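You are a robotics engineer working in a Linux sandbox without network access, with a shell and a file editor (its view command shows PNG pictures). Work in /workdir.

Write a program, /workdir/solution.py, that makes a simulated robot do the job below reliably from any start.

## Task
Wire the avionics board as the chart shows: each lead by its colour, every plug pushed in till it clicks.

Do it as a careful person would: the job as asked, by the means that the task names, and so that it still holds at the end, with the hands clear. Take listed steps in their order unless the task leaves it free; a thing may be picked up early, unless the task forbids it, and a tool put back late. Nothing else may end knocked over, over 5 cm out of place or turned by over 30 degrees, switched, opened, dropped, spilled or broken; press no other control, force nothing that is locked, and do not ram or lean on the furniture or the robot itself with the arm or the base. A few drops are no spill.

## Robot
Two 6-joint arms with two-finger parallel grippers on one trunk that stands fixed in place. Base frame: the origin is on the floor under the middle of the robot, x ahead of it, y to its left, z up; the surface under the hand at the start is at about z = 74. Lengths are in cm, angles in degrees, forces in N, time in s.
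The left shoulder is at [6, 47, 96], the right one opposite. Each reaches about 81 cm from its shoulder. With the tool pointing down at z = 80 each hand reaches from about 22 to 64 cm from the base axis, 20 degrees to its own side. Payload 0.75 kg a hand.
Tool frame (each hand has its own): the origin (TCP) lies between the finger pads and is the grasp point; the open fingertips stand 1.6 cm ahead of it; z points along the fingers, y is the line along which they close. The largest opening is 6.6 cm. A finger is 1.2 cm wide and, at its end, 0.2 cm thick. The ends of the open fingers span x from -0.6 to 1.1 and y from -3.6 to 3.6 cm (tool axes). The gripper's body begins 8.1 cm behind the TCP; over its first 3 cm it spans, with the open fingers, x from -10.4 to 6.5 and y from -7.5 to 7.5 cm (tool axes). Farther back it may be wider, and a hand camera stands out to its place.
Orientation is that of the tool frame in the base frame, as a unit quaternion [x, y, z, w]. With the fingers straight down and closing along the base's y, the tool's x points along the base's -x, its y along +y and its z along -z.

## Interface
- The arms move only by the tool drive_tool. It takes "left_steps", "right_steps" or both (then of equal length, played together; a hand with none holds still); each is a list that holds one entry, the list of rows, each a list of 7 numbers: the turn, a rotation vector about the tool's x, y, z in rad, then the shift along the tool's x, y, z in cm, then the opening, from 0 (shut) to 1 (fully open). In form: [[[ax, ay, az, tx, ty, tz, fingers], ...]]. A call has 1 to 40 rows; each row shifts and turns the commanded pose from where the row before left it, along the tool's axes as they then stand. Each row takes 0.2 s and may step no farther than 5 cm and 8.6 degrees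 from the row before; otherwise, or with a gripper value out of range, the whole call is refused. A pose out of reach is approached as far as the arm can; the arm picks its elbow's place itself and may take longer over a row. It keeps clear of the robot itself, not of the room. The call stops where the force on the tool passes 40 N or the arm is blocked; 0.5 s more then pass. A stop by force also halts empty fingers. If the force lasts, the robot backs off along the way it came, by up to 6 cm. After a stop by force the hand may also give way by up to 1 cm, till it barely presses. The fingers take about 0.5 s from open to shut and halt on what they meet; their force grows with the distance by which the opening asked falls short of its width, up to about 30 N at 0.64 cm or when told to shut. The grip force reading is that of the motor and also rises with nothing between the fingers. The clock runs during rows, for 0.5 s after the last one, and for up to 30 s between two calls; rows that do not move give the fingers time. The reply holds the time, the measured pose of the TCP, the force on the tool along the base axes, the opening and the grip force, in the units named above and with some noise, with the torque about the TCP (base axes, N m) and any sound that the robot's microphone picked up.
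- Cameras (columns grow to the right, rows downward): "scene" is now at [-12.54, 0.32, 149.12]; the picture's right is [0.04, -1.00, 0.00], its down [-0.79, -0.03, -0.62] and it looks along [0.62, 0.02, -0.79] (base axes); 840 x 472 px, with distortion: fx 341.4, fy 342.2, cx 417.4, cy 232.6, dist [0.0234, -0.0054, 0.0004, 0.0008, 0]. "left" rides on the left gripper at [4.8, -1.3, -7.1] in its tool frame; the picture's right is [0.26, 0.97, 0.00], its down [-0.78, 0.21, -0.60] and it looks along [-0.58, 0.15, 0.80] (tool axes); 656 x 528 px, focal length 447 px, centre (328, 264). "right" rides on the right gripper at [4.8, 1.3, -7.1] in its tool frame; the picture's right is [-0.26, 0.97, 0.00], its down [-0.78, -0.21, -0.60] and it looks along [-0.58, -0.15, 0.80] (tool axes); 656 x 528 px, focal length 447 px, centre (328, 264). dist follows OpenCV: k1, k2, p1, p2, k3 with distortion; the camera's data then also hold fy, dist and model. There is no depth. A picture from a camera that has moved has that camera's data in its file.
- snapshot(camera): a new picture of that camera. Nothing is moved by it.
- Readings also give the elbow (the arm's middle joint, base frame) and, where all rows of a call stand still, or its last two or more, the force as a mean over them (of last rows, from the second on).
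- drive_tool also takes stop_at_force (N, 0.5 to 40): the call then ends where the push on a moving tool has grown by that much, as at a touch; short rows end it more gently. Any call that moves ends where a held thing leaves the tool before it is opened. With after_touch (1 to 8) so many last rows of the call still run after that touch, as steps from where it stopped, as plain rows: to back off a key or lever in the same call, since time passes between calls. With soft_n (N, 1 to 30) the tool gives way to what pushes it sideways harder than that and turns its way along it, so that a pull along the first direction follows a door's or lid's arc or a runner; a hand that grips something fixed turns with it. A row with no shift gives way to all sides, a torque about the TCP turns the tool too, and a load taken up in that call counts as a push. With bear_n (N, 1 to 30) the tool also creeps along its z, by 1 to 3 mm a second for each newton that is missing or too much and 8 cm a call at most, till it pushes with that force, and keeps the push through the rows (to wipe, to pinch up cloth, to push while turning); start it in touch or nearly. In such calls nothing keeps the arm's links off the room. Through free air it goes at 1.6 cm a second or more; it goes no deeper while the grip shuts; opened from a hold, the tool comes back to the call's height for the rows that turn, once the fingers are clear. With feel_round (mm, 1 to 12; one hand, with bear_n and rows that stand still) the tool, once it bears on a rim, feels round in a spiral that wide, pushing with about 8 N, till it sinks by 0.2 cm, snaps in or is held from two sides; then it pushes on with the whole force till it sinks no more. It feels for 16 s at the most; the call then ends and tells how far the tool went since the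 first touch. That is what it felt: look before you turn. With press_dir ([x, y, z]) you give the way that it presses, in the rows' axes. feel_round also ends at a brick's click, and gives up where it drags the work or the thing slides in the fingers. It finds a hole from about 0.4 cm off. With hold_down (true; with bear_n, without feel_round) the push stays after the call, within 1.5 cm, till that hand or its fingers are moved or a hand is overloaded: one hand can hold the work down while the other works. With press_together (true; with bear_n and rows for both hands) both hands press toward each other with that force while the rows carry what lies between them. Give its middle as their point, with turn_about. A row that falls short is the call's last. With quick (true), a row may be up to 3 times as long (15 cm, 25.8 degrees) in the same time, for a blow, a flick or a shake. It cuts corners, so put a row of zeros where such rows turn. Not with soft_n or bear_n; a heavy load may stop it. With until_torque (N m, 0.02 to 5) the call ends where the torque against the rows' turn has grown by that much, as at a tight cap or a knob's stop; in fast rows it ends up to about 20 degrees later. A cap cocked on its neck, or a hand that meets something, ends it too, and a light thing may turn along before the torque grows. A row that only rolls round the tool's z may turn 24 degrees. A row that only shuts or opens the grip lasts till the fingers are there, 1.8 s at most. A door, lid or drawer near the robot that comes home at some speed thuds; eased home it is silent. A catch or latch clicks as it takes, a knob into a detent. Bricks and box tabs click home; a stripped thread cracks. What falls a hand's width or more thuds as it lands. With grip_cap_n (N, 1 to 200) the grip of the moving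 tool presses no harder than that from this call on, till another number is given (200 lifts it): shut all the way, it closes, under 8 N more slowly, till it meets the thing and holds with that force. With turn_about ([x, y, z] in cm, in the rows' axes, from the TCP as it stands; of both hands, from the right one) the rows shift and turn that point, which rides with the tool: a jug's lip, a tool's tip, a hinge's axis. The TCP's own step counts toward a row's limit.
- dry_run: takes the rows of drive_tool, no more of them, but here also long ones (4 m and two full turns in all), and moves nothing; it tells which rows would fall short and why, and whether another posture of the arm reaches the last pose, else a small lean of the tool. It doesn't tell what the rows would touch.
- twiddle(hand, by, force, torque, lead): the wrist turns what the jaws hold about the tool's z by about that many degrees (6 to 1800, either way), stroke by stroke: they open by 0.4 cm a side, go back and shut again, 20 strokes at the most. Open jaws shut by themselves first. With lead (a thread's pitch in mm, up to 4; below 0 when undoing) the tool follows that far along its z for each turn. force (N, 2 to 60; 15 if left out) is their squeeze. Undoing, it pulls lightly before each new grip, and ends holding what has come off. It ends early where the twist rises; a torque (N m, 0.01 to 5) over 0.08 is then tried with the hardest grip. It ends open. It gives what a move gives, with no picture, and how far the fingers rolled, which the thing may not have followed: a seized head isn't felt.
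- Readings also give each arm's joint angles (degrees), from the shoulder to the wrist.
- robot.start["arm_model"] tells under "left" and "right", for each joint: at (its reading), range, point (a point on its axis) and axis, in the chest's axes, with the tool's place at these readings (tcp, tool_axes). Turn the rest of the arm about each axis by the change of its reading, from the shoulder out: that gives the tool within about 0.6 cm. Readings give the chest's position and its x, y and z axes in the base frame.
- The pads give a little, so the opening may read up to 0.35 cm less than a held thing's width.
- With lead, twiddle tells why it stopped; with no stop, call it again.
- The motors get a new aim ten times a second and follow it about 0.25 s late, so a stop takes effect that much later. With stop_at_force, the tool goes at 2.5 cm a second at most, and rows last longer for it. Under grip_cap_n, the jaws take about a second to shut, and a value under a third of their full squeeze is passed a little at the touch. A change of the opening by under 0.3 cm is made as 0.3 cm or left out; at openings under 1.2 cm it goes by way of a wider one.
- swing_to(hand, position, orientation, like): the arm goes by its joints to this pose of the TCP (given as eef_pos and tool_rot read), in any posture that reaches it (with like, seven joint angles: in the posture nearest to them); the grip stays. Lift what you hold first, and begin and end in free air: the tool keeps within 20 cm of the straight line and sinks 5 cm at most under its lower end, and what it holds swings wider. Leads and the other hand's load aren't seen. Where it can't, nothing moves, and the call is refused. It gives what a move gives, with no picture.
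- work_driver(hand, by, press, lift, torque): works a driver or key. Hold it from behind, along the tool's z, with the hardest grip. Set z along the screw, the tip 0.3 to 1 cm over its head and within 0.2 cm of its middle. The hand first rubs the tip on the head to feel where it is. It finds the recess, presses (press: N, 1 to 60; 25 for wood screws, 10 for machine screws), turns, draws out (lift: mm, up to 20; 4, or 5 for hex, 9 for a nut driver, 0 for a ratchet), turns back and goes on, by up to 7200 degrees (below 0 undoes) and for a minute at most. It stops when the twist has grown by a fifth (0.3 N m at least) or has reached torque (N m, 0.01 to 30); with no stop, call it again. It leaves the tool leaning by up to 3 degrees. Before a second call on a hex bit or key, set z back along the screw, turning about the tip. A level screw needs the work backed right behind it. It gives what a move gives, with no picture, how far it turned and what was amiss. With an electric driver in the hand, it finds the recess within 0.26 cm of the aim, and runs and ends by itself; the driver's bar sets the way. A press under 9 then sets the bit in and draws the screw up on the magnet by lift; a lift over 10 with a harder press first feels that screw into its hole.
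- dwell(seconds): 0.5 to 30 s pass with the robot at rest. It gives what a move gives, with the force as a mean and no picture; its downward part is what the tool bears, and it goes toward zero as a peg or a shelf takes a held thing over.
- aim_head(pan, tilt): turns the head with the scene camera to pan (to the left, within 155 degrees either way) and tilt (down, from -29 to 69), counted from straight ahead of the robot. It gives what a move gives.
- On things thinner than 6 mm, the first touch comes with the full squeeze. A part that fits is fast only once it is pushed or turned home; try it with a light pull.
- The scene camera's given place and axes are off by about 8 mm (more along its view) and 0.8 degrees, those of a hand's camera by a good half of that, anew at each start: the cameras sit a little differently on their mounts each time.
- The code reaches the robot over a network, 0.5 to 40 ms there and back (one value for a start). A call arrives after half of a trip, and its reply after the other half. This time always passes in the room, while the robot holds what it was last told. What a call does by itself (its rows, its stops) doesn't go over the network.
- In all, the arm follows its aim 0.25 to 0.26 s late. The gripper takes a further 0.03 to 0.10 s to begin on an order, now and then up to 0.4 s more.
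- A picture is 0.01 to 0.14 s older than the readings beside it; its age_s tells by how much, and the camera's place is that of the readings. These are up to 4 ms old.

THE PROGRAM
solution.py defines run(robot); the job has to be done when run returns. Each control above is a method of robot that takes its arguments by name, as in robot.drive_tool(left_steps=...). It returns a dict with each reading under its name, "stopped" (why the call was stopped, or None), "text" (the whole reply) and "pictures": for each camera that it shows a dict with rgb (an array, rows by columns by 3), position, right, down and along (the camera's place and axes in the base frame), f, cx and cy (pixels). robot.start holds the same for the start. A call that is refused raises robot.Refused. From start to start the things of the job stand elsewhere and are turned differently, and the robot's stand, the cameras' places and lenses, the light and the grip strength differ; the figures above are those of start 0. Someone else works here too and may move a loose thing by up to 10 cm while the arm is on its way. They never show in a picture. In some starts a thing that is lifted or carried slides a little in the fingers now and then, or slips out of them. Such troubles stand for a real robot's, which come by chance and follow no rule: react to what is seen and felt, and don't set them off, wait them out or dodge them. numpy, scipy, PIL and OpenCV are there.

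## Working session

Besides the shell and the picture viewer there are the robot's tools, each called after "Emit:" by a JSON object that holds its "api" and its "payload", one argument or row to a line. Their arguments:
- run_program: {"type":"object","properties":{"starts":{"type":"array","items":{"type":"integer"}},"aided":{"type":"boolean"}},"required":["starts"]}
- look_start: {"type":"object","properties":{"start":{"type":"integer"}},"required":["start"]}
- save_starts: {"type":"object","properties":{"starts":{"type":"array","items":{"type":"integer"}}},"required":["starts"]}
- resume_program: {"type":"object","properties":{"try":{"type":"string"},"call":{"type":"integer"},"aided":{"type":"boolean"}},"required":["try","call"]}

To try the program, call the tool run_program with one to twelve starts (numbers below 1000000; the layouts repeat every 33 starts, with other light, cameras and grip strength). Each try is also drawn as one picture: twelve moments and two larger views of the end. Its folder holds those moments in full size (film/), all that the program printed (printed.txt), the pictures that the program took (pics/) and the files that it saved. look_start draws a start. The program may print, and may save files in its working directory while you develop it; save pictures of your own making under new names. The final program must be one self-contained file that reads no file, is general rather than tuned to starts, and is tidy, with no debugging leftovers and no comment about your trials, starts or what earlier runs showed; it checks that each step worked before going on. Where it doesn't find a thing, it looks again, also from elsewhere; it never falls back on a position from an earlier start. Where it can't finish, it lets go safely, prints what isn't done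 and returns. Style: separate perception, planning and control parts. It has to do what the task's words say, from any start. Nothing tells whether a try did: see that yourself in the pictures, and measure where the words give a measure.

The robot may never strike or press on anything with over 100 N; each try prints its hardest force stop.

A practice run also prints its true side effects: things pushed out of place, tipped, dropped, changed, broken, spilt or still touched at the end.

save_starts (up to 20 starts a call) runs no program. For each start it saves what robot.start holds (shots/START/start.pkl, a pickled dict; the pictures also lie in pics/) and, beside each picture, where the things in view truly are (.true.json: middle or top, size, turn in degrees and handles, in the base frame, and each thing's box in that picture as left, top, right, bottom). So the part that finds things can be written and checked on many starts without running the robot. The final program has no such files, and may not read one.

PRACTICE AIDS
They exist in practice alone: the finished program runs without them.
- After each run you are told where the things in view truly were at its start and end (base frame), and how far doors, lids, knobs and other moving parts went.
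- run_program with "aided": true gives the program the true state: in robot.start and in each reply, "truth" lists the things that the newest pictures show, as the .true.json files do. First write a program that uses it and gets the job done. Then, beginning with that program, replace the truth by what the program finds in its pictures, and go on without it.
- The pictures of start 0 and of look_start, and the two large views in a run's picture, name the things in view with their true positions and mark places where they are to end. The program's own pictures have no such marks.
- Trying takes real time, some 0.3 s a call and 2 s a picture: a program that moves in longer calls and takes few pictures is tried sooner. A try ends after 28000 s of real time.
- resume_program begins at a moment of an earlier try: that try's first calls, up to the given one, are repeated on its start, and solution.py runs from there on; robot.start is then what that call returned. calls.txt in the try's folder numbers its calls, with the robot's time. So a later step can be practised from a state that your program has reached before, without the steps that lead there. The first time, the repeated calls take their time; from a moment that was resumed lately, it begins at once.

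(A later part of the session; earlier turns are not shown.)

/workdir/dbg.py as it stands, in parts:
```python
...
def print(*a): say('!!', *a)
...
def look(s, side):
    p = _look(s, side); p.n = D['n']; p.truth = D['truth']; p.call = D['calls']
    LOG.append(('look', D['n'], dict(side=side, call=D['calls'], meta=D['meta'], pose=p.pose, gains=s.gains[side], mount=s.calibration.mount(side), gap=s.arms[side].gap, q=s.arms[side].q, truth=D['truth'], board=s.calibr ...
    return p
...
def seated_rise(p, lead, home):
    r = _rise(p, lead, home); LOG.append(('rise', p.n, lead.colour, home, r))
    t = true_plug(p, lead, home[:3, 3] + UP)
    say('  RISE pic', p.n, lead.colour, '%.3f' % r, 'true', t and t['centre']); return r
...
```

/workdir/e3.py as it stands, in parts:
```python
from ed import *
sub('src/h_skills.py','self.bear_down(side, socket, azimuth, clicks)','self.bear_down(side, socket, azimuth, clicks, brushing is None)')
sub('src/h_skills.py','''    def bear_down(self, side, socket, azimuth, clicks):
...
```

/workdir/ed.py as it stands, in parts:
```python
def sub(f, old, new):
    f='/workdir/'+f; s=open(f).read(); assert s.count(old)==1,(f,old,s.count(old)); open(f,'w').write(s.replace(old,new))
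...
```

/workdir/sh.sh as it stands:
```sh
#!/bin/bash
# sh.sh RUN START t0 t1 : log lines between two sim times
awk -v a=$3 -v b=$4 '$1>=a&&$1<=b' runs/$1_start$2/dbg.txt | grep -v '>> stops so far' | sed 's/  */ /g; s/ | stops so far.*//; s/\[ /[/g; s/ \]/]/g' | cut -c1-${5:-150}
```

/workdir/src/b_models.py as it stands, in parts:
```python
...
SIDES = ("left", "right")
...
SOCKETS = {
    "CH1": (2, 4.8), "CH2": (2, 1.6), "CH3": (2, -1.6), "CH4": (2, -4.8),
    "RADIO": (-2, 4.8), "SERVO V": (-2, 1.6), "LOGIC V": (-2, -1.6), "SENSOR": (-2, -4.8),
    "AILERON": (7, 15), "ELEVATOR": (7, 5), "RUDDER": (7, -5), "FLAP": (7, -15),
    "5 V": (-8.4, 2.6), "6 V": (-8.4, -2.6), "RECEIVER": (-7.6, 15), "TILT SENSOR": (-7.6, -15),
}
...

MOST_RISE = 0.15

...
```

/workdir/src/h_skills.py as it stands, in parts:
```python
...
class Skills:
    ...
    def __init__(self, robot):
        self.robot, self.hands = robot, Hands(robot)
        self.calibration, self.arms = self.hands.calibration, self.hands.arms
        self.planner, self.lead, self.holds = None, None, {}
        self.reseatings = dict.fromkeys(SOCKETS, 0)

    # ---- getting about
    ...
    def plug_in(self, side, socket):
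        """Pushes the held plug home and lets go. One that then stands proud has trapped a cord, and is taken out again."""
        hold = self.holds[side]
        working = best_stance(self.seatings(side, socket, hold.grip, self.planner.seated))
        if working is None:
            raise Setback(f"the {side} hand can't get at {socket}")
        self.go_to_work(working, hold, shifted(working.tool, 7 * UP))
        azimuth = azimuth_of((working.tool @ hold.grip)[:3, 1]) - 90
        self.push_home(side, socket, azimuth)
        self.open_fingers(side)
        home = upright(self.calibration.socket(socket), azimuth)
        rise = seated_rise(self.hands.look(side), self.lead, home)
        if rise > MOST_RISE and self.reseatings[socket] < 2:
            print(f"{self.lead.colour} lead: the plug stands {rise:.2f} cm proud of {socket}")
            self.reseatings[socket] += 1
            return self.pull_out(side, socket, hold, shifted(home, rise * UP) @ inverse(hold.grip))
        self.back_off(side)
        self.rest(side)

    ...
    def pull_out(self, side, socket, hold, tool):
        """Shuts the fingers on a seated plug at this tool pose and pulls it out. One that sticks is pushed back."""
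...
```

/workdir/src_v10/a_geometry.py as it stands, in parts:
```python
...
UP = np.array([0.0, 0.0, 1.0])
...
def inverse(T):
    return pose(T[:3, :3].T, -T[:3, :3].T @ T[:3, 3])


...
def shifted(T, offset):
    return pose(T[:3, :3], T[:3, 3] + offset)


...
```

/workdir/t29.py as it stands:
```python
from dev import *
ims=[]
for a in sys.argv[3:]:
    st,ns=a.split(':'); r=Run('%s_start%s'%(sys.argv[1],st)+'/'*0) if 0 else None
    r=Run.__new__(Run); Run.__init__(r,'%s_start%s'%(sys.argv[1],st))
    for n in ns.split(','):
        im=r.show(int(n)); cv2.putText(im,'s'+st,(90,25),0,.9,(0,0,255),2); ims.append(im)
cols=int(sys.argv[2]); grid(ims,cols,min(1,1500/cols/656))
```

```bash
cd /workdir; for s in 44 8096 176 143 172 139 10122 24 156 28 160 35; do echo == $s $(grep layout runs/039_start$s/dbg.txt) rises: $(grep RISE runs/039_start$s/dbg.txt | awk '{printf "%s ", $7}'); grep "CORD\|EDGE\|BRUSH\|PULL_OUT\|!!\|Trace" runs/039_start$s/dbg.txt | cut -c1-130 | sed 's/  */ /g'; done
```

```text
== 44 0 c0 layout 30 rises: 0.012 -0.038 -0.048 -0.027 0.013 -0.003 -0.014 -0.013
 184 c136 CORD pic 43 -50
 190 c142 EDGE_IN ELEVATOR az -61 bearing -50 calls 6 [ 0.67 -0.71 0.59]
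== 8096 0 c0 layout 11 rises: 0.028 -0.025 0.002 0.003
 207 c163 CORD pic 43 -50
 213 c169 EDGE_IN ELEVATOR az -61 bearing -50 calls 6 [ 0.75 -0.69 0.72]
== 176 0 c0 layout 0 rises: -0.016 0.023 -0.010 0.036 -0.025 0.020 0.011 -0.029 0.003
 109 c74 !! yellow lead: the plug has shifted in the fingers
 117 c78 PULL_OUT yellow right CH1 plug
== 143 0 c0 layout 4 rises: -0.028 0.036 -0.015 -0.048 0.016 -0.023 -0.021 0.001
 190 c137 CORD pic 43 -53
 196 c143 EDGE_IN ELEVATOR az -61 bearing -53 calls 6 [ 0.51 -0.91 0.53]
 256 c188 CORD pic 56 177
 262 c194 EDGE_IN CH2 az -11 bearing 177 calls 6 [-1. -0.18 0.52]
== 172 0 c0 layout 30 rises: 0.136 0.059 0.080 0.142 0.039 0.122 0.119 0.022
== 139 0 c0 layout 9 rises: -0.050 -0.023 -0.037 0.032 -0.028 -0.015 -0.044 -0.050
== 10122 0 c0 layout 32 rises: 0.101 -0.022 0.065 0.092 0.170 0.056 0.025 0.081 0.019
 248 c190 !! yellow lead: the plug stands 0.17 cm proud of CH1
 248 c190 PULL_OUT yellow right CH1 plug
 263 c206 BRUSH_OVER yellow right CH1
 345 c271 !! blue lead: the left fingers closed to 0.00 cm
 367 c285 !! blue lead: the left fingers closed to 0.00 cm
== 24 0 c0 layout 24 rises: 0.000 -0.026 -0.021 0.010 0.009 -0.011 -0.012 0.005
== 156 0 c0 layout 7 rises: -0.012 -0.024 0.017 -0.006
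 170 c130 CORD pic 42 -50
 175 c135 EDGE_IN ELEVATOR az -61 bearing -50 calls 5 [ 0.54 -0.74 0.64]
== 28 0 c0 layout 28 rises: 0.038 0.032 -0.003 0.022 0.016 -0.009 -0.026 -0.035
 174 c130 !! green lead: the plug slides in the fingers
 182 c139 !! green lead: the plug has shifted in the fingers
== 160 0 c0 layout 25 rises: -0.013 -0.030 0.089 0.001 0.041 -0.066 -0.045 -0.028
== 35 0 c0 layout 7 rises: 0.075 0.045 0.036 -0.058
```

```bash
cd /workdir && grep "RISE" runs/039_start10122/dbg.txt | sed 's/  */ /g' | cut -c1-100; cat > /tmp/e.py <<'EOF'
import sys; sys.path.insert(0,'/workdir')
from ed import *
f='src/h_skills.py'
sub('src/b_models.py','MOST_RISE = 0.15','''# By how much a seated plug usually seems to stand over its home, and by how much more it may.
USUAL_RISE, MOST_RISE = 0.03, 0.14''')
sub(f,'''        self.reseatings = dict.fromkeys(SOCKETS, 0)
''','''        self.reseatings, self.rises = dict.fromkeys(SOCKETS, 0), {side: [USUAL_RISE] for side in SIDES}
''')
sub(f,'''        rise = seated_rise(self.hands.look(side), self.lead, home)
        if rise > MOST_RISE and self.reseatings[socket] < 2:
            print(f"{self.lead.colour} lead: the plug stands {rise:.2f} cm proud of {socket}")
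            self.reseatings[socket] += 1
            return self.pull_out(side, socket, hold, shifted(home, rise * UP) @ inverse(hold.grip))
''','''        rise = seated_rise(self.hands.look(side), self.lead, home)
        if rise - np.median(self.rises[side]) > MOST_RISE and self.reseatings[socket] < 2:
            print(f"{self.lead.colour} lead: the plug stands proud of {socket}")
            self.reseatings[socket] += 1
            return self.pull_out(side, socket, hold, shifted(home, rise * UP) @ inverse(hold.grip))
        self.rises[side].append(rise)
''')
EOF
python /tmp/e.py; ./build.sh; python fake.py full.py 24 2>&1 | tail -3; tail -3 fake/24.txt; ./build.sh dbg.py full.py; cp -r src src_v11
```

```text
 93 c69 RISE pic 26 orange 0.101 true [50.3, -5.6, 78.3]
 113 c84 RISE pic 28 orange -0.022 true [55.3, 1.0, 78.3]
 170 c127 RISE pic 41 green 0.065 true [50.3, -2.4, 78.3]
 187 c143 RISE pic 43 green 0.092 true [55.3, -9.0, 78.3]
 248 c190 RISE pic 56 yellow 0.170 true [50.3, 0.8, 78.3]
 278 c223 RISE pic 59 yellow 0.056 true [50.3, 0.8, 78.3]
 299 c240 RISE pic 61 yellow 0.025 true [55.3, 11.0, 78.3]
 401 c311 RISE pic 78 blue 0.081 true [50.3, -8.8, 78.3]
 454 c350 RISE pic 85 blue 0.019 true [55.3, -19.0, 78.3]
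  507 c470 UNFINISHED []
  507 c470 real 55.411062479019165
  507 c470 !! cpu 55.45961546897888
```

Emit:
{"api": "run_program", "payload": {
  "starts": [209,222,226,229,215,225,198,201,205,217,221,227],
  "aided": true
}}

```text
start 209: the program ran to its end; ended at 808 s after 593 calls; force stops 0; side effects: none; picture: runs/040_start209/film.png
truly, at the start (base frame, cm): yellow lead middle [42.5, 24.3, 74.3]; yellow plug middle [28.6, 22.6, 74.6], turned -85.0 degrees; yellow plug middle [56.4, 24.9, 74.6], turned -86.0 degrees; green lead middle [41.8, -28.7, 74.3]; green plug middle [28.5, -25.1, 74.6], turned -107.0 degrees; green plug middle [55.6, -30.2, 74.6], turned -102.0 degrees; orange lead middle [52.3, 24.2, 74.3]; orange plug middle [39.0, 20.0, 74.6], turned -75.0 degrees; orange plug middle [65.9, 27.4, 74.6], turned -74.0 degrees; blue lead middle [42.3, -37.8, 74.3]; blue plug middle [28.5, -35.4, 74.6], turned -98.0 degrees; blue plug middle [56.2, -39.1, 74.6], turned -98.0 degrees; white lead middle [43.8, 19.1, 74.3]; white plug middle [31.0, 14.9, 74.5], turned -61.0 degrees; white plug middle [57.3, 20.1, 74.5], turned -83.0 degrees; red lead middle [51.3, -47.6, 74.3]
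truly, at the end (base frame, cm): yellow lead middle [56.0, 5.3, 80.1]; yellow plug middle [55.3, 11.0, 78.3], turned -90.0 degrees; yellow plug middle [50.3, 0.8, 78.2], turned 135.0 degrees; green lead middle [56.1, -4.9, 83.9]; green plug middle [55.3, -9.0, 78.3], turned -83.0 degrees; green plug middle [50.3, -2.4, 78.3], turned 39.0 degrees; orange lead middle [56.0, -3.6, 83.8]; orange plug middle [50.3, -5.6, 78.3], turned 17.0 degrees; orange plug middle [55.3, 1.0, 78.3], turned -79.0 degrees; blue lead middle [56.2, -13.8, 81.7]; blue plug middle [55.3, -19.0, 78.3], turned -119.0 degrees; blue plug middle [50.3, -8.8, 78.2], turned 14.0 degrees; white lead middle [45.4, 5.1, 80.0]; white plug middle [40.7, 11.0, 78.5], turned 90.0 degrees; white plug middle [46.3, 0.8, 78.5], turned 89.0 degrees; red lead middle [46.2, -4.2, 80.2]

start 222: the program ran to its end; ended at 835 s after 590 calls; force stops 0; side effects: none; picture: runs/040_start222/film.png
truly, at the start (base frame, cm): yellow lead middle [55.2, 23.8, 74.3]; yellow plug middle [41.5, 26.5, 74.6], turned -103.0 degrees; yellow plug middle [68.6, 20.0, 74.6], turned -103.0 degrees; green lead middle [45.7, -27.7, 74.3]; green plug middle [31.8, -26.1, 74.6], turned -94.0 degrees; green plug middle [59.7, -28.1, 74.6], turned -94.0 degrees; orange lead middle [52.1, 39.5, 74.3]; orange plug middle [38.1, 40.0, 74.6], turned -95.0 degrees; orange plug middle [65.9, 37.8, 74.6], turned -95.0 degrees; blue lead middle [49.6, -39.8, 74.3]; blue plug middle [35.6, -40.2, 74.6], turned -86.0 degrees; blue plug middle [63.4, -38.3, 74.6], turned -86.0 degrees; white lead middle [54.6, 18.8, 74.3]; white plug middle [41.1, 21.1, 74.5], turned -102.0 degrees; white plug middle [67.9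, 15.5, 74.5], turned -102.0 degrees; red lead middle [42.6, -48.7, 74.3]
truly, at the end (base frame, cm): yellow lead middle [56.2, 5.1, 82.9]; yellow plug middle [55.3, 11.0, 78.3], turned -90.0 degrees; yellow plug middle [50.3, 0.8, 78.2], turned 125.0 degrees; green lead middle [56.5, -4.5, 82.4]; green plug middle [55.3, -9.0, 78.3], turned -78.0 degrees; green plug middle [50.3, -2.4, 78.2], turned 23.0 degrees; orange lead middle [56.3, -3.9, 82.3]; orange plug middle [55.3, 1.0, 78.3], turned -111.0 degrees; orange plug middle [50.3, -5.6, 78.3], turned 125.0 degrees; blue lead middle [54.0, -14.1, 82.6]; blue plug middle [50.3, -8.8, 78.3], turned -20.0 degrees; blue plug middle [55.3, -19.0, 78.3], turned 176.0 degrees; white lead middle [44.3, 8.8, 81.0]; white plug middle [46.3, 0.8, 78.5], turned 90.0 degrees; white plug middle [40.7, 11.0, 78.5], turned -90.0 degrees; red lead middle [43.9, -1.5, 81.2]

start 226: the program ran to its end; ended at 882 s after 666 calls; force stops 0; side effects: none; picture: runs/040_start226/film.png
truly, at the start (base frame, cm): yellow lead middle [51.1, 21.0, 74.3]; yellow plug middle [37.3, 19.0, 74.6], turned -84.0 degrees; yellow plug middle [65.0, 22.0, 74.6], turned -84.0 degrees; green lead middle [54.7, -39.2, 74.4]; green plug middle [41.8, -33.9, 74.6], turned -108.0 degrees; green plug middle [68.0, -43.4, 74.6], turned -109.0 degrees; orange lead middle [45.8, 31.6, 74.3]; orange plug middle [31.8, 31.2, 74.6], turned -91.0 degrees; orange plug middle [59.7, 30.8, 74.6], turned -91.0 degrees; blue lead middle [45.7, -43.7, 74.3]; blue plug middle [31.8, -43.0, 74.6], turned -90.0 degrees; blue plug middle [59.7, -43.2, 74.6], turned -90.0 degrees; white lead middle [43.6, 16.2, 74.3]; white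 plug middle [30.0, 14.4, 74.5], turned -85.0 degrees; white plug middle [57.3, 16.9, 74.5], turned -85.0 degrees; red lead middle [42.0, -50.8, 74.3]
truly, at the end (base frame, cm): yellow lead middle [56.1, -0.2, 83.2]; yellow plug middle [55.3, 6.0, 78.3], turned -100.0 degrees; yellow plug middle [50.3, -4.2, 78.3], turned 119.0 degrees; green lead middle [56.5, -9.4, 82.3]; green plug middle [55.3, -14.0, 78.3], turned -79.0 degrees; green plug middle [50.3, -7.4, 78.3], turned 18.0 degrees; orange lead middle [56.3, -9.1, 82.4]; orange plug middle [55.3, -4.0, 78.3], turned -120.0 degrees; orange plug middle [50.3, -10.6, 78.3], turned 101.0 degrees; blue lead middle [53.6, -19.4, 83.2]; blue plug middle [50.3, -13.8, 78.2], turned -20.0 degrees; blue plug middle [55.3, -24.0, 78.3], turned 157.0 degrees; white lead middle [46.2, 1.8, 84.5]; white plug middle [40.8, 6.0, 78.5], turned -90.0 degrees; white plug middle [46.3, -4.2, 78.5], turned 92.0 degrees; red lead middle [45.7, -8.1, 79.7]

start 229: the program ran to its end; ended at 826 s after 581 calls; force stops 0; side effects: none; picture: runs/040_start229/film.png
truly, at the start (base frame, cm): yellow lead middle [38.6, 22.8, 74.3]; yellow plug middle [24.8, 21.2, 74.6], turned -78.0 degrees; yellow plug middle [52.5, 22.7, 74.6], turned -83.0 degrees; green lead middle [38.6, -32.8, 74.3]; green plug middle [25.4, -28.1, 74.6], turned -107.0 degrees; green plug middle [52.1, -36.5, 74.6], turned -107.0 degrees; orange lead middle [40.4, 33.0, 74.3]; orange plug middle [26.4, 33.3, 74.6], turned -94.0 degrees; orange plug middle [54.3, 31.6, 74.6], turned -94.0 degrees; blue lead middle [52.7, -46.9, 74.3]; blue plug middle [38.8, -47.4, 74.6], turned -86.0 degrees; blue plug middle [66.6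, -45.3, 74.6], turned -86.0 degrees; white lead middle [52.6, 21.3, 74.3]; white plug middle [39.4, 17.6, 74.5], turned -76.0 degrees; white plug middle [66.0, 24.0, 74.5], turned -76.0 degrees; red lead middle [39.4, -52.3, 74.3]
truly, at the end (base frame, cm): yellow lead middle [51.2, -0.3, 82.6]; yellow plug middle [50.3, 6.0, 78.3], turned -100.0 degrees; yellow plug middle [45.3, -4.2, 78.3], turned 118.0 degrees; green lead middle [51.0, -8.8, 83.5]; green plug middle [45.3, -7.4, 78.3], turned -170.0 degrees; green plug middle [50.3, -14.0, 78.3], turned 101.0 degrees; orange lead middle [50.8, -8.5, 80.5]; orange plug middle [50.3, -4.0, 78.3], turned -112.0 degrees; orange plug middle [45.3, -10.6, 78.3], turned 91.0 degrees; blue lead middle [49.4, -20.3, 80.9]; blue plug middle [45.3, -13.8, 78.3], turned -20.0 degrees; blue plug middle [50.3, -24.0, 78.2], turned 31.0 degrees; white lead middle [40.2, 1.6, 85.2]; white plug middle [35.7, 6.0, 78.5], turned -90.0 degrees; white plug middle [41.3, -4.2, 78.5], turned 91.0 degrees; red lead middle [40.3, -6.7, 81.1]

start 215: the program ran to its end; ended at 796 s after 579 calls; force stops 0; side effects: none; picture: runs/040_start215/film.png
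truly, at the start (base frame, cm): yellow lead middle [49.0, 31.3, 74.3]; yellow plug middle [35.5, 27.9, 74.6], turned -78.0 degrees; yellow plug middle [62.8, 33.6, 74.6], turned -78.0 degrees; green lead middle [37.3, -26.2, 74.3]; green plug middle [23.7, -23.1, 74.6], turned -101.0 degrees; green plug middle [51.1, -28.3, 74.6], turned -101.0 degrees; orange lead middle [41.3, 41.1, 74.3]; orange plug middle [27.6, 38.3, 74.6], turned -81.0 degrees; orange plug middle [55.1, 42.7, 74.6], turned -81.0 degrees; blue lead middle [38.1, -33.8, 74.3]; blue plug middle [24.1, -33.4, 74.6], turned -89.0 degrees; blue plug middle [52.0, -33.1, 74.6], turned -89.0 degrees; white lead middle [38.4, 22.5, 74.3]; white plug middle [24.7, 22.6, 74.5], turned -94.0 degrees; white plug middle [52.1, 21.8, 74.5], turned -90.0 degrees; red lead middle [41.4, -44.5, 74.3]
truly, at the end (base frame, cm): yellow lead middle [51.1, 5.1, 83.0]; yellow plug middle [50.3, 11.0, 78.3], turned -101.0 degrees; yellow plug middle [45.3, 0.8, 78.3], turned 129.0 degrees; green lead middle [51.4, -5.6, 81.1]; green plug middle [50.3, -9.0, 78.3], turned -82.0 degrees; green plug middle [45.3, -2.4, 78.3], turned -46.0 degrees; orange lead middle [51.1, -3.6, 80.4]; orange plug middle [50.3, 1.0, 78.3], turned -101.0 degrees; orange plug middle [45.3, -5.6, 78.3], turned 105.0 degrees; blue lead middle [51.3, -13.7, 82.1]; blue plug middle [50.3, -19.0, 78.2], turned -120.0 degrees; blue plug middle [45.3, -8.8, 78.3], turned 27.0 degrees; white lead middle [41.3, 7.9, 82.5]; white plug middle [35.7, 11.0, 78.5], turned -91.0 degrees; white plug middle [41.3, 0.8, 78.5], turned -90.0 degrees; red lead middle [41.0, -3.3, 79.6]

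start 225: the program ran to its end; ended at 926 s after 693 calls; force stops 1, the hardest at 45 N; side effects: none; picture: runs/040_start225/film.png
truly, at the start (base frame, cm): yellow lead middle [42.4, 30.1, 74.3]; yellow plug middle [28.4, 28.9, 74.6], turned -87.0 degrees; yellow plug middle [56.3, 30.2, 74.6], turned -87.0 degrees; green lead middle [38.4, -29.4, 74.3]; green plug middle [24.4, -29.5, 74.6], turned -87.0 degrees; green plug middle [52.3, -28.2, 74.6], turned -87.0 degrees; orange lead middle [44.0, 37.9, 74.3]; orange plug middle [30.3, 35.2, 74.6], turned -79.0 degrees; orange plug middle [57.9, 39.4, 74.6], turned -81.0 degrees; blue lead middle [44.1, -39.0, 74.3]; blue plug middle [30.1, -38.9, 74.6], turned -88.0 degrees; blue plug middle [58.0, -37.9, 74.6], turned -88.0 degrees; white lead middle [36.0, 19.3, 74.3]; white plug middle [22.3, 17.9, 74.5], turned -86.0 degrees; white plug middle [49.7, 19.7, 74.5], turned -86.0 degrees; red lead middle [43.3, -44.1, 74.3]
truly, at the end (base frame, cm): yellow lead middle [46.2, 4.9, 82.9]; yellow plug middle [45.3, 11.0, 78.2], turned -100.0 degrees; yellow plug middle [40.3, 0.8, 78.3], turned 115.0 degrees; green lead middle [46.5, -5.3, 81.5]; green plug middle [45.3, -9.0, 78.3], turned -81.0 degrees; green plug middle [40.3, -2.4, 78.3], turned -39.0 degrees; orange lead middle [43.7, -5.3, 80.0]; orange plug middle [40.3, -5.6, 78.3], turned 171.0 degrees; orange plug middle [45.3, 1.0, 78.3], turned 132.0 degrees; blue lead middle [46.2, -13.8, 81.6]; blue plug middle [45.3, -19.0, 78.3], turned -120.0 degrees; blue plug middle [40.3, -8.8, 78.4], turned 1.0 degrees; white lead middle [33.3, 6.1, 85.0]; white plug middle [30.7, 11.0, 78.5], turned 91.0 degrees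; white plug middle [36.3, 0.9, 78.6], turned -90.0 degrees; red lead middle [34.3, -3.1, 85.5]

start 198: the program ran to its end; ended at 802 s after 568 calls; force stops 0; side effects: none; picture: runs/040_start198/film.png
truly, at the start (base frame, cm): yellow lead middle [42.9, 22.1, 74.3]; yellow plug middle [30.0, 16.9, 74.6], turned -71.0 degrees; yellow plug middle [56.2, 26.3, 74.6], turned -72.0 degrees; green lead middle [46.8, -30.3, 74.3]; green plug middle [33.2, -26.7, 74.6], turned -101.0 degrees; green plug middle [60.2, -34.2, 74.6], turned -112.0 degrees; orange lead middle [55.6, 34.9, 74.3]; orange plug middle [41.7, 36.0, 74.6], turned -97.0 degrees; orange plug middle [69.4, 32.7, 74.6], turned -97.0 degrees; blue lead middle [43.5, -38.7, 74.3]; blue plug middle [29.6, -39.1, 74.6], turned -86.0 degrees; blue plug middle [57.4, -37.1, 74.6], turned -86.0 degrees; white lead middle [54.5, 24.7, 74.3]; white plug middle [40.8, 24.2, 74.5], turned -90.0 degrees; white plug middle [68.2, 24.1, 74.5], turned -90.0 degrees; red lead middle [54.3, -42.8, 74.3]
truly, at the end (base frame, cm): yellow lead middle [56.2, 4.9, 82.8]; yellow plug middle [55.3, 11.0, 78.3], turned -90.0 degrees; yellow plug middle [50.3, 0.8, 78.3], turned 142.0 degrees; green lead middle [55.3, -5.4, 82.8]; green plug middle [55.3, -9.0, 78.3], turned -81.0 degrees; green plug middle [50.3, -2.4, 78.3], turned 42.0 degrees; orange lead middle [56.4, -3.8, 82.0]; orange plug middle [55.3, 1.0, 78.3], turned -113.0 degrees; orange plug middle [50.3, -5.6, 78.3], turned 123.0 degrees; blue lead middle [54.7, -14.2, 82.8]; blue plug middle [50.3, -8.8, 78.3], turned -21.0 degrees; blue plug middle [55.3, -19.0, 78.3], turned 160.0 degrees; white lead middle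 [41.4, 3.6, 82.3]; white plug middle [40.7, 11.0, 78.5], turned -91.0 degrees; white plug middle [46.3, 0.8, 78.5], turned 91.0 degrees; red lead middle [46.2, -4.2, 80.2]

start 201: the program ran to its end; ended at 740 s after 536 calls; force stops 0; side effects: none; picture: runs/040_start201/film.png
truly, at the start (base frame, cm): yellow lead middle [39.2, 27.9, 74.3]; yellow plug middle [25.2, 28.2, 74.6], turned -94.0 degrees; yellow plug middle [53.1, 26.7, 74.6], turned -93.0 degrees; green lead middle [37.0, -27.1, 74.3]; green plug middle [23.1, -25.8, 74.6], turned -93.0 degrees; green plug middle [50.9, -27.4, 74.6], turned -93.0 degrees; orange lead middle [48.3, 38.6, 74.3]; orange plug middle [34.4, 37.8, 74.6], turned -89.0 degrees; orange plug middle [62.3, 38.3, 74.6], turned -89.0 degrees; blue lead middle [37.9, -39.8, 74.3]; blue plug middle [24.0, -39.7, 74.6], turned -90.0 degrees; blue plug middle [51.4, -36.8, 74.6], turned -75.0 degrees; white lead middle [39.8, 22.9, 74.3]; white plug middle [26.0, 23.2, 74.5], turned -94.0 degrees; white plug middle [53.4, 21.5, 74.5], turned -94.0 degrees; red lead middle [50.9, -40.1, 74.3]
truly, at the end (base frame, cm): yellow lead middle [51.2, 5.0, 82.7]; yellow plug middle [50.3, 11.0, 78.3], turned -103.0 degrees; yellow plug middle [45.3, 0.8, 78.2], turned 137.0 degrees; green lead middle [51.5, -5.2, 82.0]; green plug middle [50.3, -9.0, 78.2], turned -80.0 degrees; green plug middle [45.3, -2.4, 78.3], turned -31.0 degrees; orange lead middle [51.5, -3.6, 81.8]; orange plug middle [50.3, 1.0, 78.3], turned -99.0 degrees; orange plug middle [45.3, -5.6, 78.3], turned 126.0 degrees; blue lead middle [51.3, -13.7, 82.0]; blue plug middle [50.3, -19.0, 78.3], turned -120.0 degrees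; blue plug middle [45.3, -8.8, 78.3], turned 19.0 degrees; white lead middle [41.7, 6.8, 82.3]; white plug middle [41.3, 0.8, 78.5], turned -90.0 degrees; white plug middle [35.7, 11.0, 78.5], turned -90.0 degrees; red lead middle [41.1, -4.1, 80.2]

start 205: the program ran to its end; ended at 807 s after 575 calls; force stops 0; side effects: none; picture: runs/040_start205/film.png
truly, at the start (base frame, cm): yellow lead middle [38.8, 20.7, 74.3]; yellow plug middle [24.9, 19.9, 74.6], turned -89.0 degrees; yellow plug middle [52.8, 20.4, 74.6], turned -89.0 degrees; green lead middle [49.5, -37.5, 74.3]; green plug middle [35.5, -37.3, 74.6], turned -88.0 degrees; green plug middle [63.4, -36.4, 74.6], turned -88.0 degrees; orange lead middle [49.6, 33.2, 74.3]; orange plug middle [36.0, 30.1, 74.6], turned -79.0 degrees; orange plug middle [63.4, 35.2, 74.6], turned -79.0 degrees; blue lead middle [40.1, -45.6, 74.3]; blue plug middle [26.1, -45.1, 74.6], turned -90.0 degrees; blue plug middle [54.0, -44.9, 74.6], turned -90.0 degrees; white lead middle [41.0, 15.1, 74.3]; white plug middle [27.5, 12.6, 74.5], turned -82.0 degrees; white plug middle [54.7, 16.5, 74.5], turned -82.0 degrees; red lead middle [48.7, -50.0, 74.3]
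truly, at the end (base frame, cm): yellow lead middle [51.1, -0.4, 82.8]; yellow plug middle [50.3, 6.0, 78.3], turned -102.0 degrees; yellow plug middle [45.3, -4.2, 78.3], turned 109.0 degrees; green lead middle [51.6, -10.0, 82.1]; green plug middle [50.3, -14.0, 78.3], turned -80.0 degrees; green plug middle [45.3, -7.4, 78.3], turned -25.0 degrees; orange lead middle [51.3, -8.9, 82.2]; orange plug middle [50.3, -4.0, 78.2], turned -112.0 degrees; orange plug middle [45.3, -10.6, 78.3], turned 101.0 degrees; blue lead middle [50.0, -19.9, 81.2]; blue plug middle [45.3, -13.8, 78.3], turned -20.0 degrees; blue plug middle [50.3, -24.0, 78.3], turned 61.0 degrees; white lead middle [40.7, 1.4, 84.9]; white plug middle [41.3, -4.2, 78.5], turned -91.0 degrees; white plug middle [35.7, 6.0, 78.5], turned 90.0 degrees; red lead middle [41.1, -9.2, 80.2]

start 217: the program ran to its end; ended at 783 s after 556 calls; force stops 0; side effects: none; picture: runs/040_start217/film.png
truly, at the start (base frame, cm): yellow lead middle [44.0, 26.4, 74.3]; yellow plug middle [30.0, 27.2, 74.6], turned -96.0 degrees; yellow plug middle [57.8, 24.5, 74.6], turned -96.0 degrees; green lead middle [47.7, -27.4, 74.3]; green plug middle [33.8, -26.8, 74.6], turned -90.0 degrees; green plug middle [61.7, -26.9, 74.6], turned -90.0 degrees; orange lead middle [52.7, 34.2, 74.3]; orange plug middle [38.8, 33.9, 74.6], turned -91.0 degrees; orange plug middle [66.7, 33.3, 74.6], turned -91.0 degrees; blue lead middle [52.4, -43.2, 74.3]; blue plug middle [38.5, -42.3, 74.6], turned -91.0 degrees; blue plug middle [66.3, -43.0, 74.6], turned -91.0 degrees; white lead middle [47.9, 22.0, 74.3]; white plug middle [34.2, 21.9, 74.5], turned -92.0 degrees; white plug middle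 [61.5, 21.1, 74.5], turned -92.0 degrees; red lead middle [41.7, -44.9, 74.3]
truly, at the end (base frame, cm): yellow lead middle [56.3, 5.2, 82.7]; yellow plug middle [55.3, 11.0, 78.3], turned -93.0 degrees; yellow plug middle [50.3, 0.8, 78.3], turned 142.0 degrees; green lead middle [56.5, -5.1, 82.0]; green plug middle [55.3, -9.0, 78.3], turned -80.0 degrees; green plug middle [50.3, -2.4, 78.3], turned -30.0 degrees; orange lead middle [56.4, -3.9, 81.8]; orange plug middle [55.3, 1.0, 78.3], turned -111.0 degrees; orange plug middle [50.3, -5.6, 78.3], turned 122.0 degrees; blue lead middle [54.0, -14.1, 82.8]; blue plug middle [50.3, -8.8, 78.3], turned -21.0 degrees; blue plug middle [55.3, -19.0, 78.3], turned -158.0 degrees; white lead middle [46.3, 7.9, 82.1]; white plug middle [40.7, 11.0, 78.5], turned -90.0 degrees; white plug middle [46.3, 0.8, 78.5], turned -90.0 degrees; red lead middle [45.3, -1.5, 81.1]

start 221: the program ran to its end; ended at 811 s after 572 calls; force stops 0; side effects: none; picture: runs/040_start221/film.png
truly, at the start (base frame, cm): yellow lead middle [50.8, 21.8, 74.3]; yellow plug middle [36.8, 22.4, 74.6], turned -95.0 degrees; yellow plug middle [64.6, 20.1, 74.6], turned -95.0 degrees; green lead middle [53.8, -32.4, 74.3]; green plug middle [40.3, -35.8, 74.6], turned -72.0 degrees; green plug middle [67.1, -28.0, 74.6], turned -71.0 degrees; orange lead middle [49.2, 35.3, 74.3]; orange plug middle [35.3, 33.3, 74.6], turned -84.0 degrees; orange plug middle [63.1, 36.1, 74.6], turned -84.0 degrees; blue lead middle [53.2, -42.6, 74.3]; blue plug middle [39.4, -44.6, 74.6], turned -80.0 degrees; blue plug middle [66.8, -39.5, 74.6], turned -80.0 degrees; white lead middle [44.2, 16.2, 74.3];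 white plug middle [30.8, 13.1, 74.5], turned -79.0 degrees; white plug middle [57.7, 18.2, 74.5], turned -79.0 degrees; red lead middle [42.6, -49.4, 74.3]
truly, at the end (base frame, cm): yellow lead middle [55.9, -0.1, 83.0]; yellow plug middle [50.3, -4.2, 78.3], turned 174.0 degrees; yellow plug middle [55.3, 6.0, 78.3], turned -146.0 degrees; green lead middle [55.7, -9.5, 83.2]; green plug middle [55.3, -14.0, 78.2], turned -28.0 degrees; green plug middle [50.3, -7.4, 78.3], turned -70.0 degrees; orange lead middle [56.4, -9.0, 82.4]; orange plug middle [55.3, -4.0, 78.3], turned -120.0 degrees; orange plug middle [50.3, -10.6, 78.3], turned 102.0 degrees; blue lead middle [53.2, -19.7, 82.8]; blue plug middle [50.3, -13.8, 78.3], turned -20.0 degrees; blue plug middle [55.3, -24.0, 78.3], turned 159.0 degrees; white lead middle [46.5, 2.7, 82.6]; white plug middle [40.7, 6.0, 78.5], turned -90.0 degrees; white plug middle [46.3, -4.3, 78.5], turned -90.0 degrees; red lead middle [46.2, -8.5, 80.6]

start 227: the program ran to its end; ended at 827 s after 605 calls; force stops 0; side effects: none; picture: runs/040_start227/film.png
truly, at the start (base frame, cm): yellow lead middle [40.7, 20.9, 74.4]; yellow plug middle [28.8, 13.9, 74.6], turned -66.0 degrees; yellow plug middle [53.8, 25.4, 74.6], turned -77.0 degrees; green lead middle [57.6, -28.0, 74.3]; green plug middle [43.6, -28.1, 74.6], turned -87.0 degrees; green plug middle [71.5, -26.8, 74.6], turned -87.0 degrees; orange lead middle [42.9, 38.7, 74.3]; orange plug middle [29.7, 34.4, 74.6], turned -75.0 degrees; orange plug middle [56.5, 42.0, 74.6], turned -74.0 degrees; blue lead middle [42.5, -35.6, 74.3]; blue plug middle [28.6, -37.3, 74.6], turned -81.0 degrees; blue plug middle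 [56.2, -32.8, 74.6], turned -81.0 degrees; white lead middle [46.8, 21.5, 74.3]; white plug middle [33.2, 22.0, 74.5], turned -86.0 degrees; white plug middle [60.1, 19.0, 74.5], turned -91.0 degrees; red lead middle [45.7, -44.2, 74.3]
truly, at the end (base frame, cm): yellow lead middle [55.5, 5.1, 84.3]; yellow plug middle [50.3, 0.8, 78.3], turned -92.0 degrees; yellow plug middle [55.3, 11.0, 78.3], turned 90.0 degrees; green lead middle [56.5, -5.2, 81.3]; green plug middle [55.3, -9.0, 78.3], turned -81.0 degrees; green plug middle [50.3, -2.4, 78.3], turned -25.0 degrees; orange lead middle [56.3, -2.5, 81.1]; orange plug middle [55.3, 1.0, 78.3], turned -101.0 degrees; orange plug middle [50.3, -5.6, 78.3], turned -136.0 degrees; blue lead middle [54.8, -14.0, 82.6]; blue plug middle [50.3, -8.8, 78.3], turned -23.0 degrees; blue plug middle [55.3, -19.0, 78.3], turned -113.0 degrees; white lead middle [46.3, 7.8, 82.2]; white plug middle [40.7, 11.0, 78.5], turned -90.0 degrees; white plug middle [46.3, 0.7, 78.5], turned -89.0 degrees; red lead middle [45.8, -3.4, 80.1]
```

```bash
cd /workdir; for s in 209 222 226 229 215 225 198 201 205 217 221 227; do echo == $s rises: $(grep RISE runs/040_start$s/dbg.txt | awk '{printf "%s%s(%s) ", substr($6,1,2), $7, substr($11,3,3)}'); grep "CORD\|EDGE\|BRUSH\|PULL_OUT\|!!\|Trace\|UNFIN" runs/040_start$s/dbg.txt | cut -c1-130 | sed 's/  */ /g'; done
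```

```text
== 209 rises: ye0.069(.2]) ye0.042(.3]) or0.000(.2]) or0.056(.3]) gr0.079(.3]) gr0.078(.3]) bl0.103(.2]) bl0.039(.3]) wh0.068(.5]) wh0.009(.5]) pu-0.035() pu-0.035() re0.095() re0.057() bl0.053() bl0.089()
 808 c593 UNFINISHED []
== 222 rises: or0.016(.3]) or-0.023(.3]) gr-0.042(.2]) gr0.044(.3]) ye0.024(.2]) ye-0.017(.3]) bl0.018(.3]) bl-0.029(.3]) wh-0.061(.5]) wh-0.042(.5]) pu0.044() pu-0.021() re-0.060(.6]) re0.009(.5]) bl0.028() bl-0.084()
 477 c337 !! white lead: the plug hangs out of reach
 835 c590 UNFINISHED []
== 226 rises: or0.110(.3]) or-0.012(.3]) gr0.088(.3]) gr0.052(.3]) ye0.103(.3]) ye0.010(.3]) bl0.013(.2]) bl0.016(.3]) wh0.077(.5]) wh0.051(.5]) pu0.056() pu0.024() re-0.018() re0.273() re0.210() re0.210() bl0.060() bl0.014()
 703 c515 !! red lead: the plug stands proud of SERVO V
 703 c515 PULL_OUT red right SERVO V plug
 713 c526 BRUSH_OVER red right SERVO V
 733 c547 !! red lead: the plug stands proud of SERVO V
 733 c547 PULL_OUT red right SERVO V plug
 744 c559 BRUSH_OVER red right SERVO V
 882 c666 UNFINISHED []
== 229 rises: or-0.002(.2]) or0.006(.3]) gr-0.021(.3]) gr0.057(.3]) ye-0.013(.3]) ye-0.029(.3]) bl0.017(.3]) bl0.003(.2]) wh-0.025(.5]) wh-0.046(.5]) pu-0.079() pu-0.020() re-0.039() re-0.032() bl-0.038() bl0.048()
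 826 c581 UNFINISHED []
== 215 rises: or0.055(.3]) or0.015(.3]) gr0.057(.3]) gr-0.008(.3]) ye0.071(.3]) ye-0.025(.3]) bl-0.069(.3]) bl0.020(.2]) wh0.110(.5]) wh0.022(.5]) pu0.037() pu0.084() re0.042() re0.044() bl0.003() bl0.041()
 446 c326 !! white lead: the plug slides in the fingers
 455 c335 BRUSH_OVER white right RADIO
 796 c579 UNFINISHED []
== 225 rises: or-0.058(.3]) or-0.012(.3]) gr-0.023(.3]) gr-0.025(.3]) bl-0.020() bl-0.022() ye-0.062(.3]) ye-0.010(.2]) bl0.195(.5]) bl0.153(.4]) bl0.128(.4]) bl-0.004(.3]) wh0.000(.5]) wh0.001(.5]) pu0.017() pu-0.020() re0.000() re0.017()
 437 c310 CORD pic 86 -23
 451 c325 EDGE_IN CH4 az -30 bearing -23 calls 8 [ 0.81 -0.29 0.41]
 462 c336 !! blue lead: the plug stands proud of CH4
 462 c336 PULL_OUT blue left CH4 plug
 480 c353 BRUSH_OVER blue left CH4
 503 c376 !! blue lead: a push was stopped: stopped in row 3 (left hand): the force on the tool passed its limit at 45 N (the rea
 509 c383 !! blue lead: the plug has shifted in the fingers
 542 c404 CORD pic 100 22
 554 c416 EDGE_IN CH4 az -30 bearing 22 calls 7 [0.59 0.27 0.62]
 565 c427 !! blue lead: the plug stands proud of CH4
 565 c427 PULL_OUT blue left CH4 plug
 581 c443 BRUSH_OVER blue left CH4
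 926 c693 UNFINISHED []
== 198 rises: or0.005(.3]) or-0.023(.3]) gr-0.036(.3]) gr-0.032(.3]) ye-0.001(.3]) ye-0.000(.3]) bl0.003(.3]) bl-0.021(.3]) wh-0.018(.5]) wh0.029(.5]) pu-0.034() pu-0.005() re0.009() re0.042() bl-0.015() bl-0.026()
 802 c568 UNFINISHED []
== 201 rises: or-0.045(.3]) or-0.042(.3]) gr-0.029(.3]) gr-0.037(.2]) ye-0.003(.2]) ye-0.057(.3]) bl0.044(.3]) bl-0.038(.3]) wh0.001(.5]) wh-0.008(.5]) pu-0.008() pu-0.024() re-0.008() re-0.008() bl-0.004() bl0.007()
 740 c536 UNFINISHED []
== 205 rises: or-0.006(.3]) or-0.001(.2]) gr-0.018(.3]) gr-0.044(.3]) ye-0.013(.3]) ye-0.029(.3]) bl0.035(.3]) bl-0.044(.3]) wh0.014(.5]) wh-0.071(.5]) pu-0.000() pu0.023() re-0.024() re0.013() bl0.018() bl-0.054()
 807 c575 UNFINISHED []
== 217 rises: or-0.007(.3]) or-0.017(.3]) gr-0.047(.3]) gr-0.012(.3]) ye-0.010(.3]) ye-0.002(.3]) bl0.015(.3]) bl0.022(.3]) wh-0.051(.5]) wh0.080(.5]) pu-0.001() pu-0.038() re-0.024() re0.027() bl0.029() bl-0.019()
 783 c556 UNFINISHED []
== 221 rises: or-0.045(.3]) or-0.016(.3]) gr-0.027(.2]) gr-0.044(.3]) bl-0.034() bl0.014() ye-0.028(.3]) ye-0.038(.3]) bl-0.025(.3]) bl-0.018(.3]) wh-0.021(.5]) wh-0.057(.5]) pu0.047() pu0.005() re0.001() re0.006()
 811 c572 UNFINISHED []
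== 227 rises: bl0.026() bl-0.069() or0.033(.3]) or-0.157(.3]) gr-0.057(.3]) gr0.025(.3]) ye0.007(.3]) ye-0.025(.3]) bl0.013(.3]) bl0.020(.3]) wh0.000(.5]) wh0.053(.5]) pu0.061() pu-0.099() re-0.010() re0.202() re0.116()
 783 c562 !! red lead: the plug stands proud of SERVO V
 783 c562 PULL_OUT red right SERVO V plug
 792 c572 BRUSH_OVER red right SERVO V
 827 c605 UNFINISHED []
```

```bash
cd /workdir && grep RISE runs/040_start226/dbg.txt | grep red; grep RISE runs/040_start227/dbg.txt | grep red; ./sh.sh 040 225 425 610 130 | grep -v "press\|settled"
```

```text
  675 c492   RISE pic 124 red -0.018 true None
  703 c515   RISE pic 127 red 0.273 true None
  733 c547   RISE pic 130 red 0.210 true None
  764 c580   RISE pic 133 red 0.210 true None
  757 c542   RISE pic 139 red -0.010 true None
  783 c562   RISE pic 141 red 0.202 true None
  811 c593   RISE pic 144 red 0.116 true None
 425 c299 pic 82 mark 0.98 at [34.83 -9.31 91.96] moved [0.72 -0.55 -0.19] tilt 1 err [-0.27 -0.41 -0.09] 4
 425 c299 TAKE_HANGING blue left plug
 428 c302 pic 83 mark 1.00 at [34.86 -9.06 92.03] moved [0.04 0.24 0.07] tilt 3 err [-0.23 -0.18 -0.02] 4
 429 c304 pic 84 mark 0.99 at [34.87 -8.96 92.06] moved [0.01 0.1 0.03] tilt 4 err [-0.23 -0.07 0.01] 4
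 431 c306 closed left 1.06 grip [0.13 -0. 0.89] slant 50 az -97 
 431 c307 pic 85 mark 0.99 at [34.94 -8.92 92.01] moved [-0.01 -0.08 0.] tilt 4 err [-0.25 -0.04 -0.04] 4
 431 c307 hold left True [0.08 0. 0.95] slant 49 gap 1.06
 431 c307 PLAN blue
 431 c307 plan 12.2 left CH4 {'left': 'plug', 'right': 'plug'}
 431 c307 PLUG_IN blue left CH4
 437 c310 pic 86 NO blue expected [40.18 -8.57 80.72]
 437 c310 hold left False [0.08 0. 0.95] slant 49 gap 1.06
 437 c310 pic 86 left sockets 1 shift [0.01 0.04 -0.04]
 437 c310 CORD pic 86 -23
 439 c312 pic 87 NO blue expected [40.22 -8.25 81.25]
 439 c312 hold left False [0.08 0. 0.95] slant 49 gap 1.06
 441 c314 pic 88 NO blue expected [39.98 -9.3 81.42]
 441 c314 hold left False [0.08 0. 0.95] slant 49 gap 1.06
 442 c316 pic 89 mark 0.99 at [40.37 -8.7 84.69] moved [0.03 -0. -0.03] tilt 0 err [-0.23 0. 0.04] 1
 442 c316 hold left True [0.09 0.01 0.99] slant 50 gap 1.06
 451 c325 EDGE_IN CH4 az -30 bearing -23 calls 8 [0.81 -0.29 0.41]
 460 c333 >> heard: snap
 462 c336 pic 90 mark 0.69 at [40.11 -8.77 78.72] moved [-0.01 0.01 0.19] tilt 0 err [-0.19 0.03 -0.03] 0
 462 c336 RISE pic 90 blue 0.195 true [40.3, -8.8, 78.5]
 462 c336 !! blue lead: the plug stands proud of CH4
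 462 c336 PULL_OUT blue left CH4 plug
 466 c341 closed left 1.06 grip [-0.08 0. 1.07] slant 50 az -30 
 472 c346 >> heard: pop
 475 c350 pic 91 mark 0.98 at [42.76 -8.38 86.33] moved [-0.03 0.02 -0.01] tilt 4 err [-0.25 0.01 0.08] 5
 475 c350 hold left True [-0.07 0. 1.07] slant 54 gap 1.06
 475 c350 PLAN blue
 475 c350 plan 10.3 left CH4 {'left': 'plug', 'right': 'plug'}
 475 c350 PLUG_IN blue left CH4
 480 c353 pic 92 mark 1.00 at [40.24 -8.49 80.93] moved [-0.02 0.01 -0.] tilt 1 err [-0.26 0.01 -0.02] 1
 480 c353 hold left True [-0.06 0. 1.06] slant 55 gap 1.06
 480 c353 pic 92 left sockets 1 shift [-0.04 0.02 -0.06]
 480 c353 BRUSH_OVER blue left CH4
 503 c376 >> stopped in row 3 (left hand): the force on the tool passed its limit at 45 N (the readings are from after the stop); 
 503 c376 !! blue lead: a push was stopped: stopped in row 3 (left hand): the force on the tool passed its limit at 45 N (the read
 509 c383 pic 93 mark 0.92 at [40.09 -8.68 81.34] moved [-0.15 0.09 0.74] tilt 4 err [-0.12 0.03 0.09] 5
 509 c383 hold left True [-0.58 0.01 0.51] slant 60 gap 1.06
 509 c383 pic 93 left sockets 1 shift [-0. 0.01 0.04]
 509 c383 !! blue lead: the plug has shifted in the fingers
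 509 c383 RECOVER blue
 509 c383 PLAN blue
 509 c383 plan 36.5 left CH4 {'left': 'plug', 'right': 'plug'}
 509 c383 RELEASE_END blue left
 520 c387 PLAN blue
 520 c387 plan 10.6 left CH4 {'left': 'plug', 'right': 'plug'}
 520 c387 PASS_LOOSE_PLUG blue right
 526 c390 pic 94 mark 0.98 at [34.23 -7.68 92.79] moved [0.27 1.14 0.06] tilt 4 err [-0.25 -0.28 -0.06] 4
 528 c392 pic 95 mark 0.98 at [34.22 -8.62 92.67] moved [0.25 0.2 -0.06] tilt 5 err [-0.26 -0.33 -0.08] 6
 530 c394 pic 96 mark 0.98 at [34.2 -9.07 92.61] moved [0.24 -0.25 -0.12] tilt 5 err [-0.28 -0.39 -0.04] 6
 530 c394 TAKE_HANGING blue left plug
 532 c397 pic 97 mark 0.99 at [34.22 -8.89 92.65] moved [0.02 0.18 0.04] tilt 6 err [-0.26 -0.21 -0.] 7
 534 c399 pic 98 mark 0.99 at [34.23 -8.8 92.71] moved [0.01 0.09 0.06] tilt 7 err [-0.25 -0.12 0.06] 7
 535 c400 closed left 1.06 grip [0.19 -0. 0.91] slant 49 az -93 
 535 c401 pic 99 mark 0.99 at [34.26 -8.76 92.67] moved [0.01 0.05 -0.03] tilt 7 err [-0.22 -0.08 0.02] 6
 535 c401 hold left True [0.24 0. 0.88] slant 49 gap 1.06
 535 c401 PLAN blue
 535 c401 plan 12.2 left CH4 {'left': 'plug', 'right': 'plug'}
 535 c401 PLUG_IN blue left CH4
 542 c404 pic 100 NO blue expected [40.27 -8.59 80.84]
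 542 c404 hold left False [0.24 0. 0.88] slant 49 gap 1.06
 542 c404 pic 100 left sockets 1 shift [-0. 0.02 -0.02]
 542 c404 CORD pic 100 22
 544 c406 pic 101 NO blue expected [40.31 -7.89 81.1]
 544 c406 hold left False [0.24 0. 0.88] slant 49 gap 1.06
 546 c408 pic 102 mark 0.87 at [39.77 -9.49 81.74] moved [-0. 0.01 -0.02] tilt 1 err [-0.13 0.01 -0.01] 0
 546 c408 hold left True [0.26 0.01 0.89] slant 49 gap 1.06
 554 c416 EDGE_IN CH4 az -30 bearing 22 calls 7 [0.59 0.27 0.62]
 559 c421 >> heard: snap
 565 c427 pic 103 mark 0.67 at [40.13 -8.86 78.68] moved [0. -0.07 0.15] tilt 1 err [-0.17 0.04 0.03] 2
 565 c427 RISE pic 103 blue 0.153 true [40.3, -8.9, 78.4]
 565 c427 !! blue lead: the plug stands proud of CH4
 565 c427 PULL_OUT blue left CH4 plug
 569 c432 closed left 1.06 grip [0.06 -0. 1.02] slant 49 az -30 
 574 c436 >> heard: pop
 577 c440 pic 104 mark 0.99 at [42.36 -8.13 85.19] moved [0.04 -0.02 0.07] tilt 2 err [-0.14 -0.02 0.04] 3
 577 c440 hold left True [-0.03 0. 1.02] slant 52 gap 1.06
 577 c440 PLAN blue
 577 c440 plan 10.0 left CH4 {'left': 'plug', 'right': 'plug'}
 577 c440 PLUG_IN blue left CH4
 581 c443 pic 105 mark 0.89 at [40.42 -8.84 81.04] moved [-0.02 0.01 0.01] tilt 1 err [-0.18 0.06 -0.01] 1
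 581 c443 hold left True [-0.02 -0. 1.] slant 52 gap 1.06
 581 c443 pic 105 left sockets 1 shift [0.01 0.01 0.]
 581 c443 BRUSH_OVER blue left CH4
 596 c460 >> heard: snap
 600 c464 pic 106 mark 0.55 at [40.13 -8.82 78.66] moved [0. -0.03 0.13] tilt 1 err [-0.17 -0.01 0.01] 2
 600 c464 RISE pic 106 blue 0.128 true [40.3, -8.8, 78.4]
 605 c467 PLUG_IN blue right FLAP
```

```bash
cd /workdir && python t29.py 040 4 225:86,89,90,92,100,103,105,106 && cp v/m.png v/a.png && python t29.py 040 4 226:126,127,129,130 227:140,141,143,144
```

```text
(no output)
```

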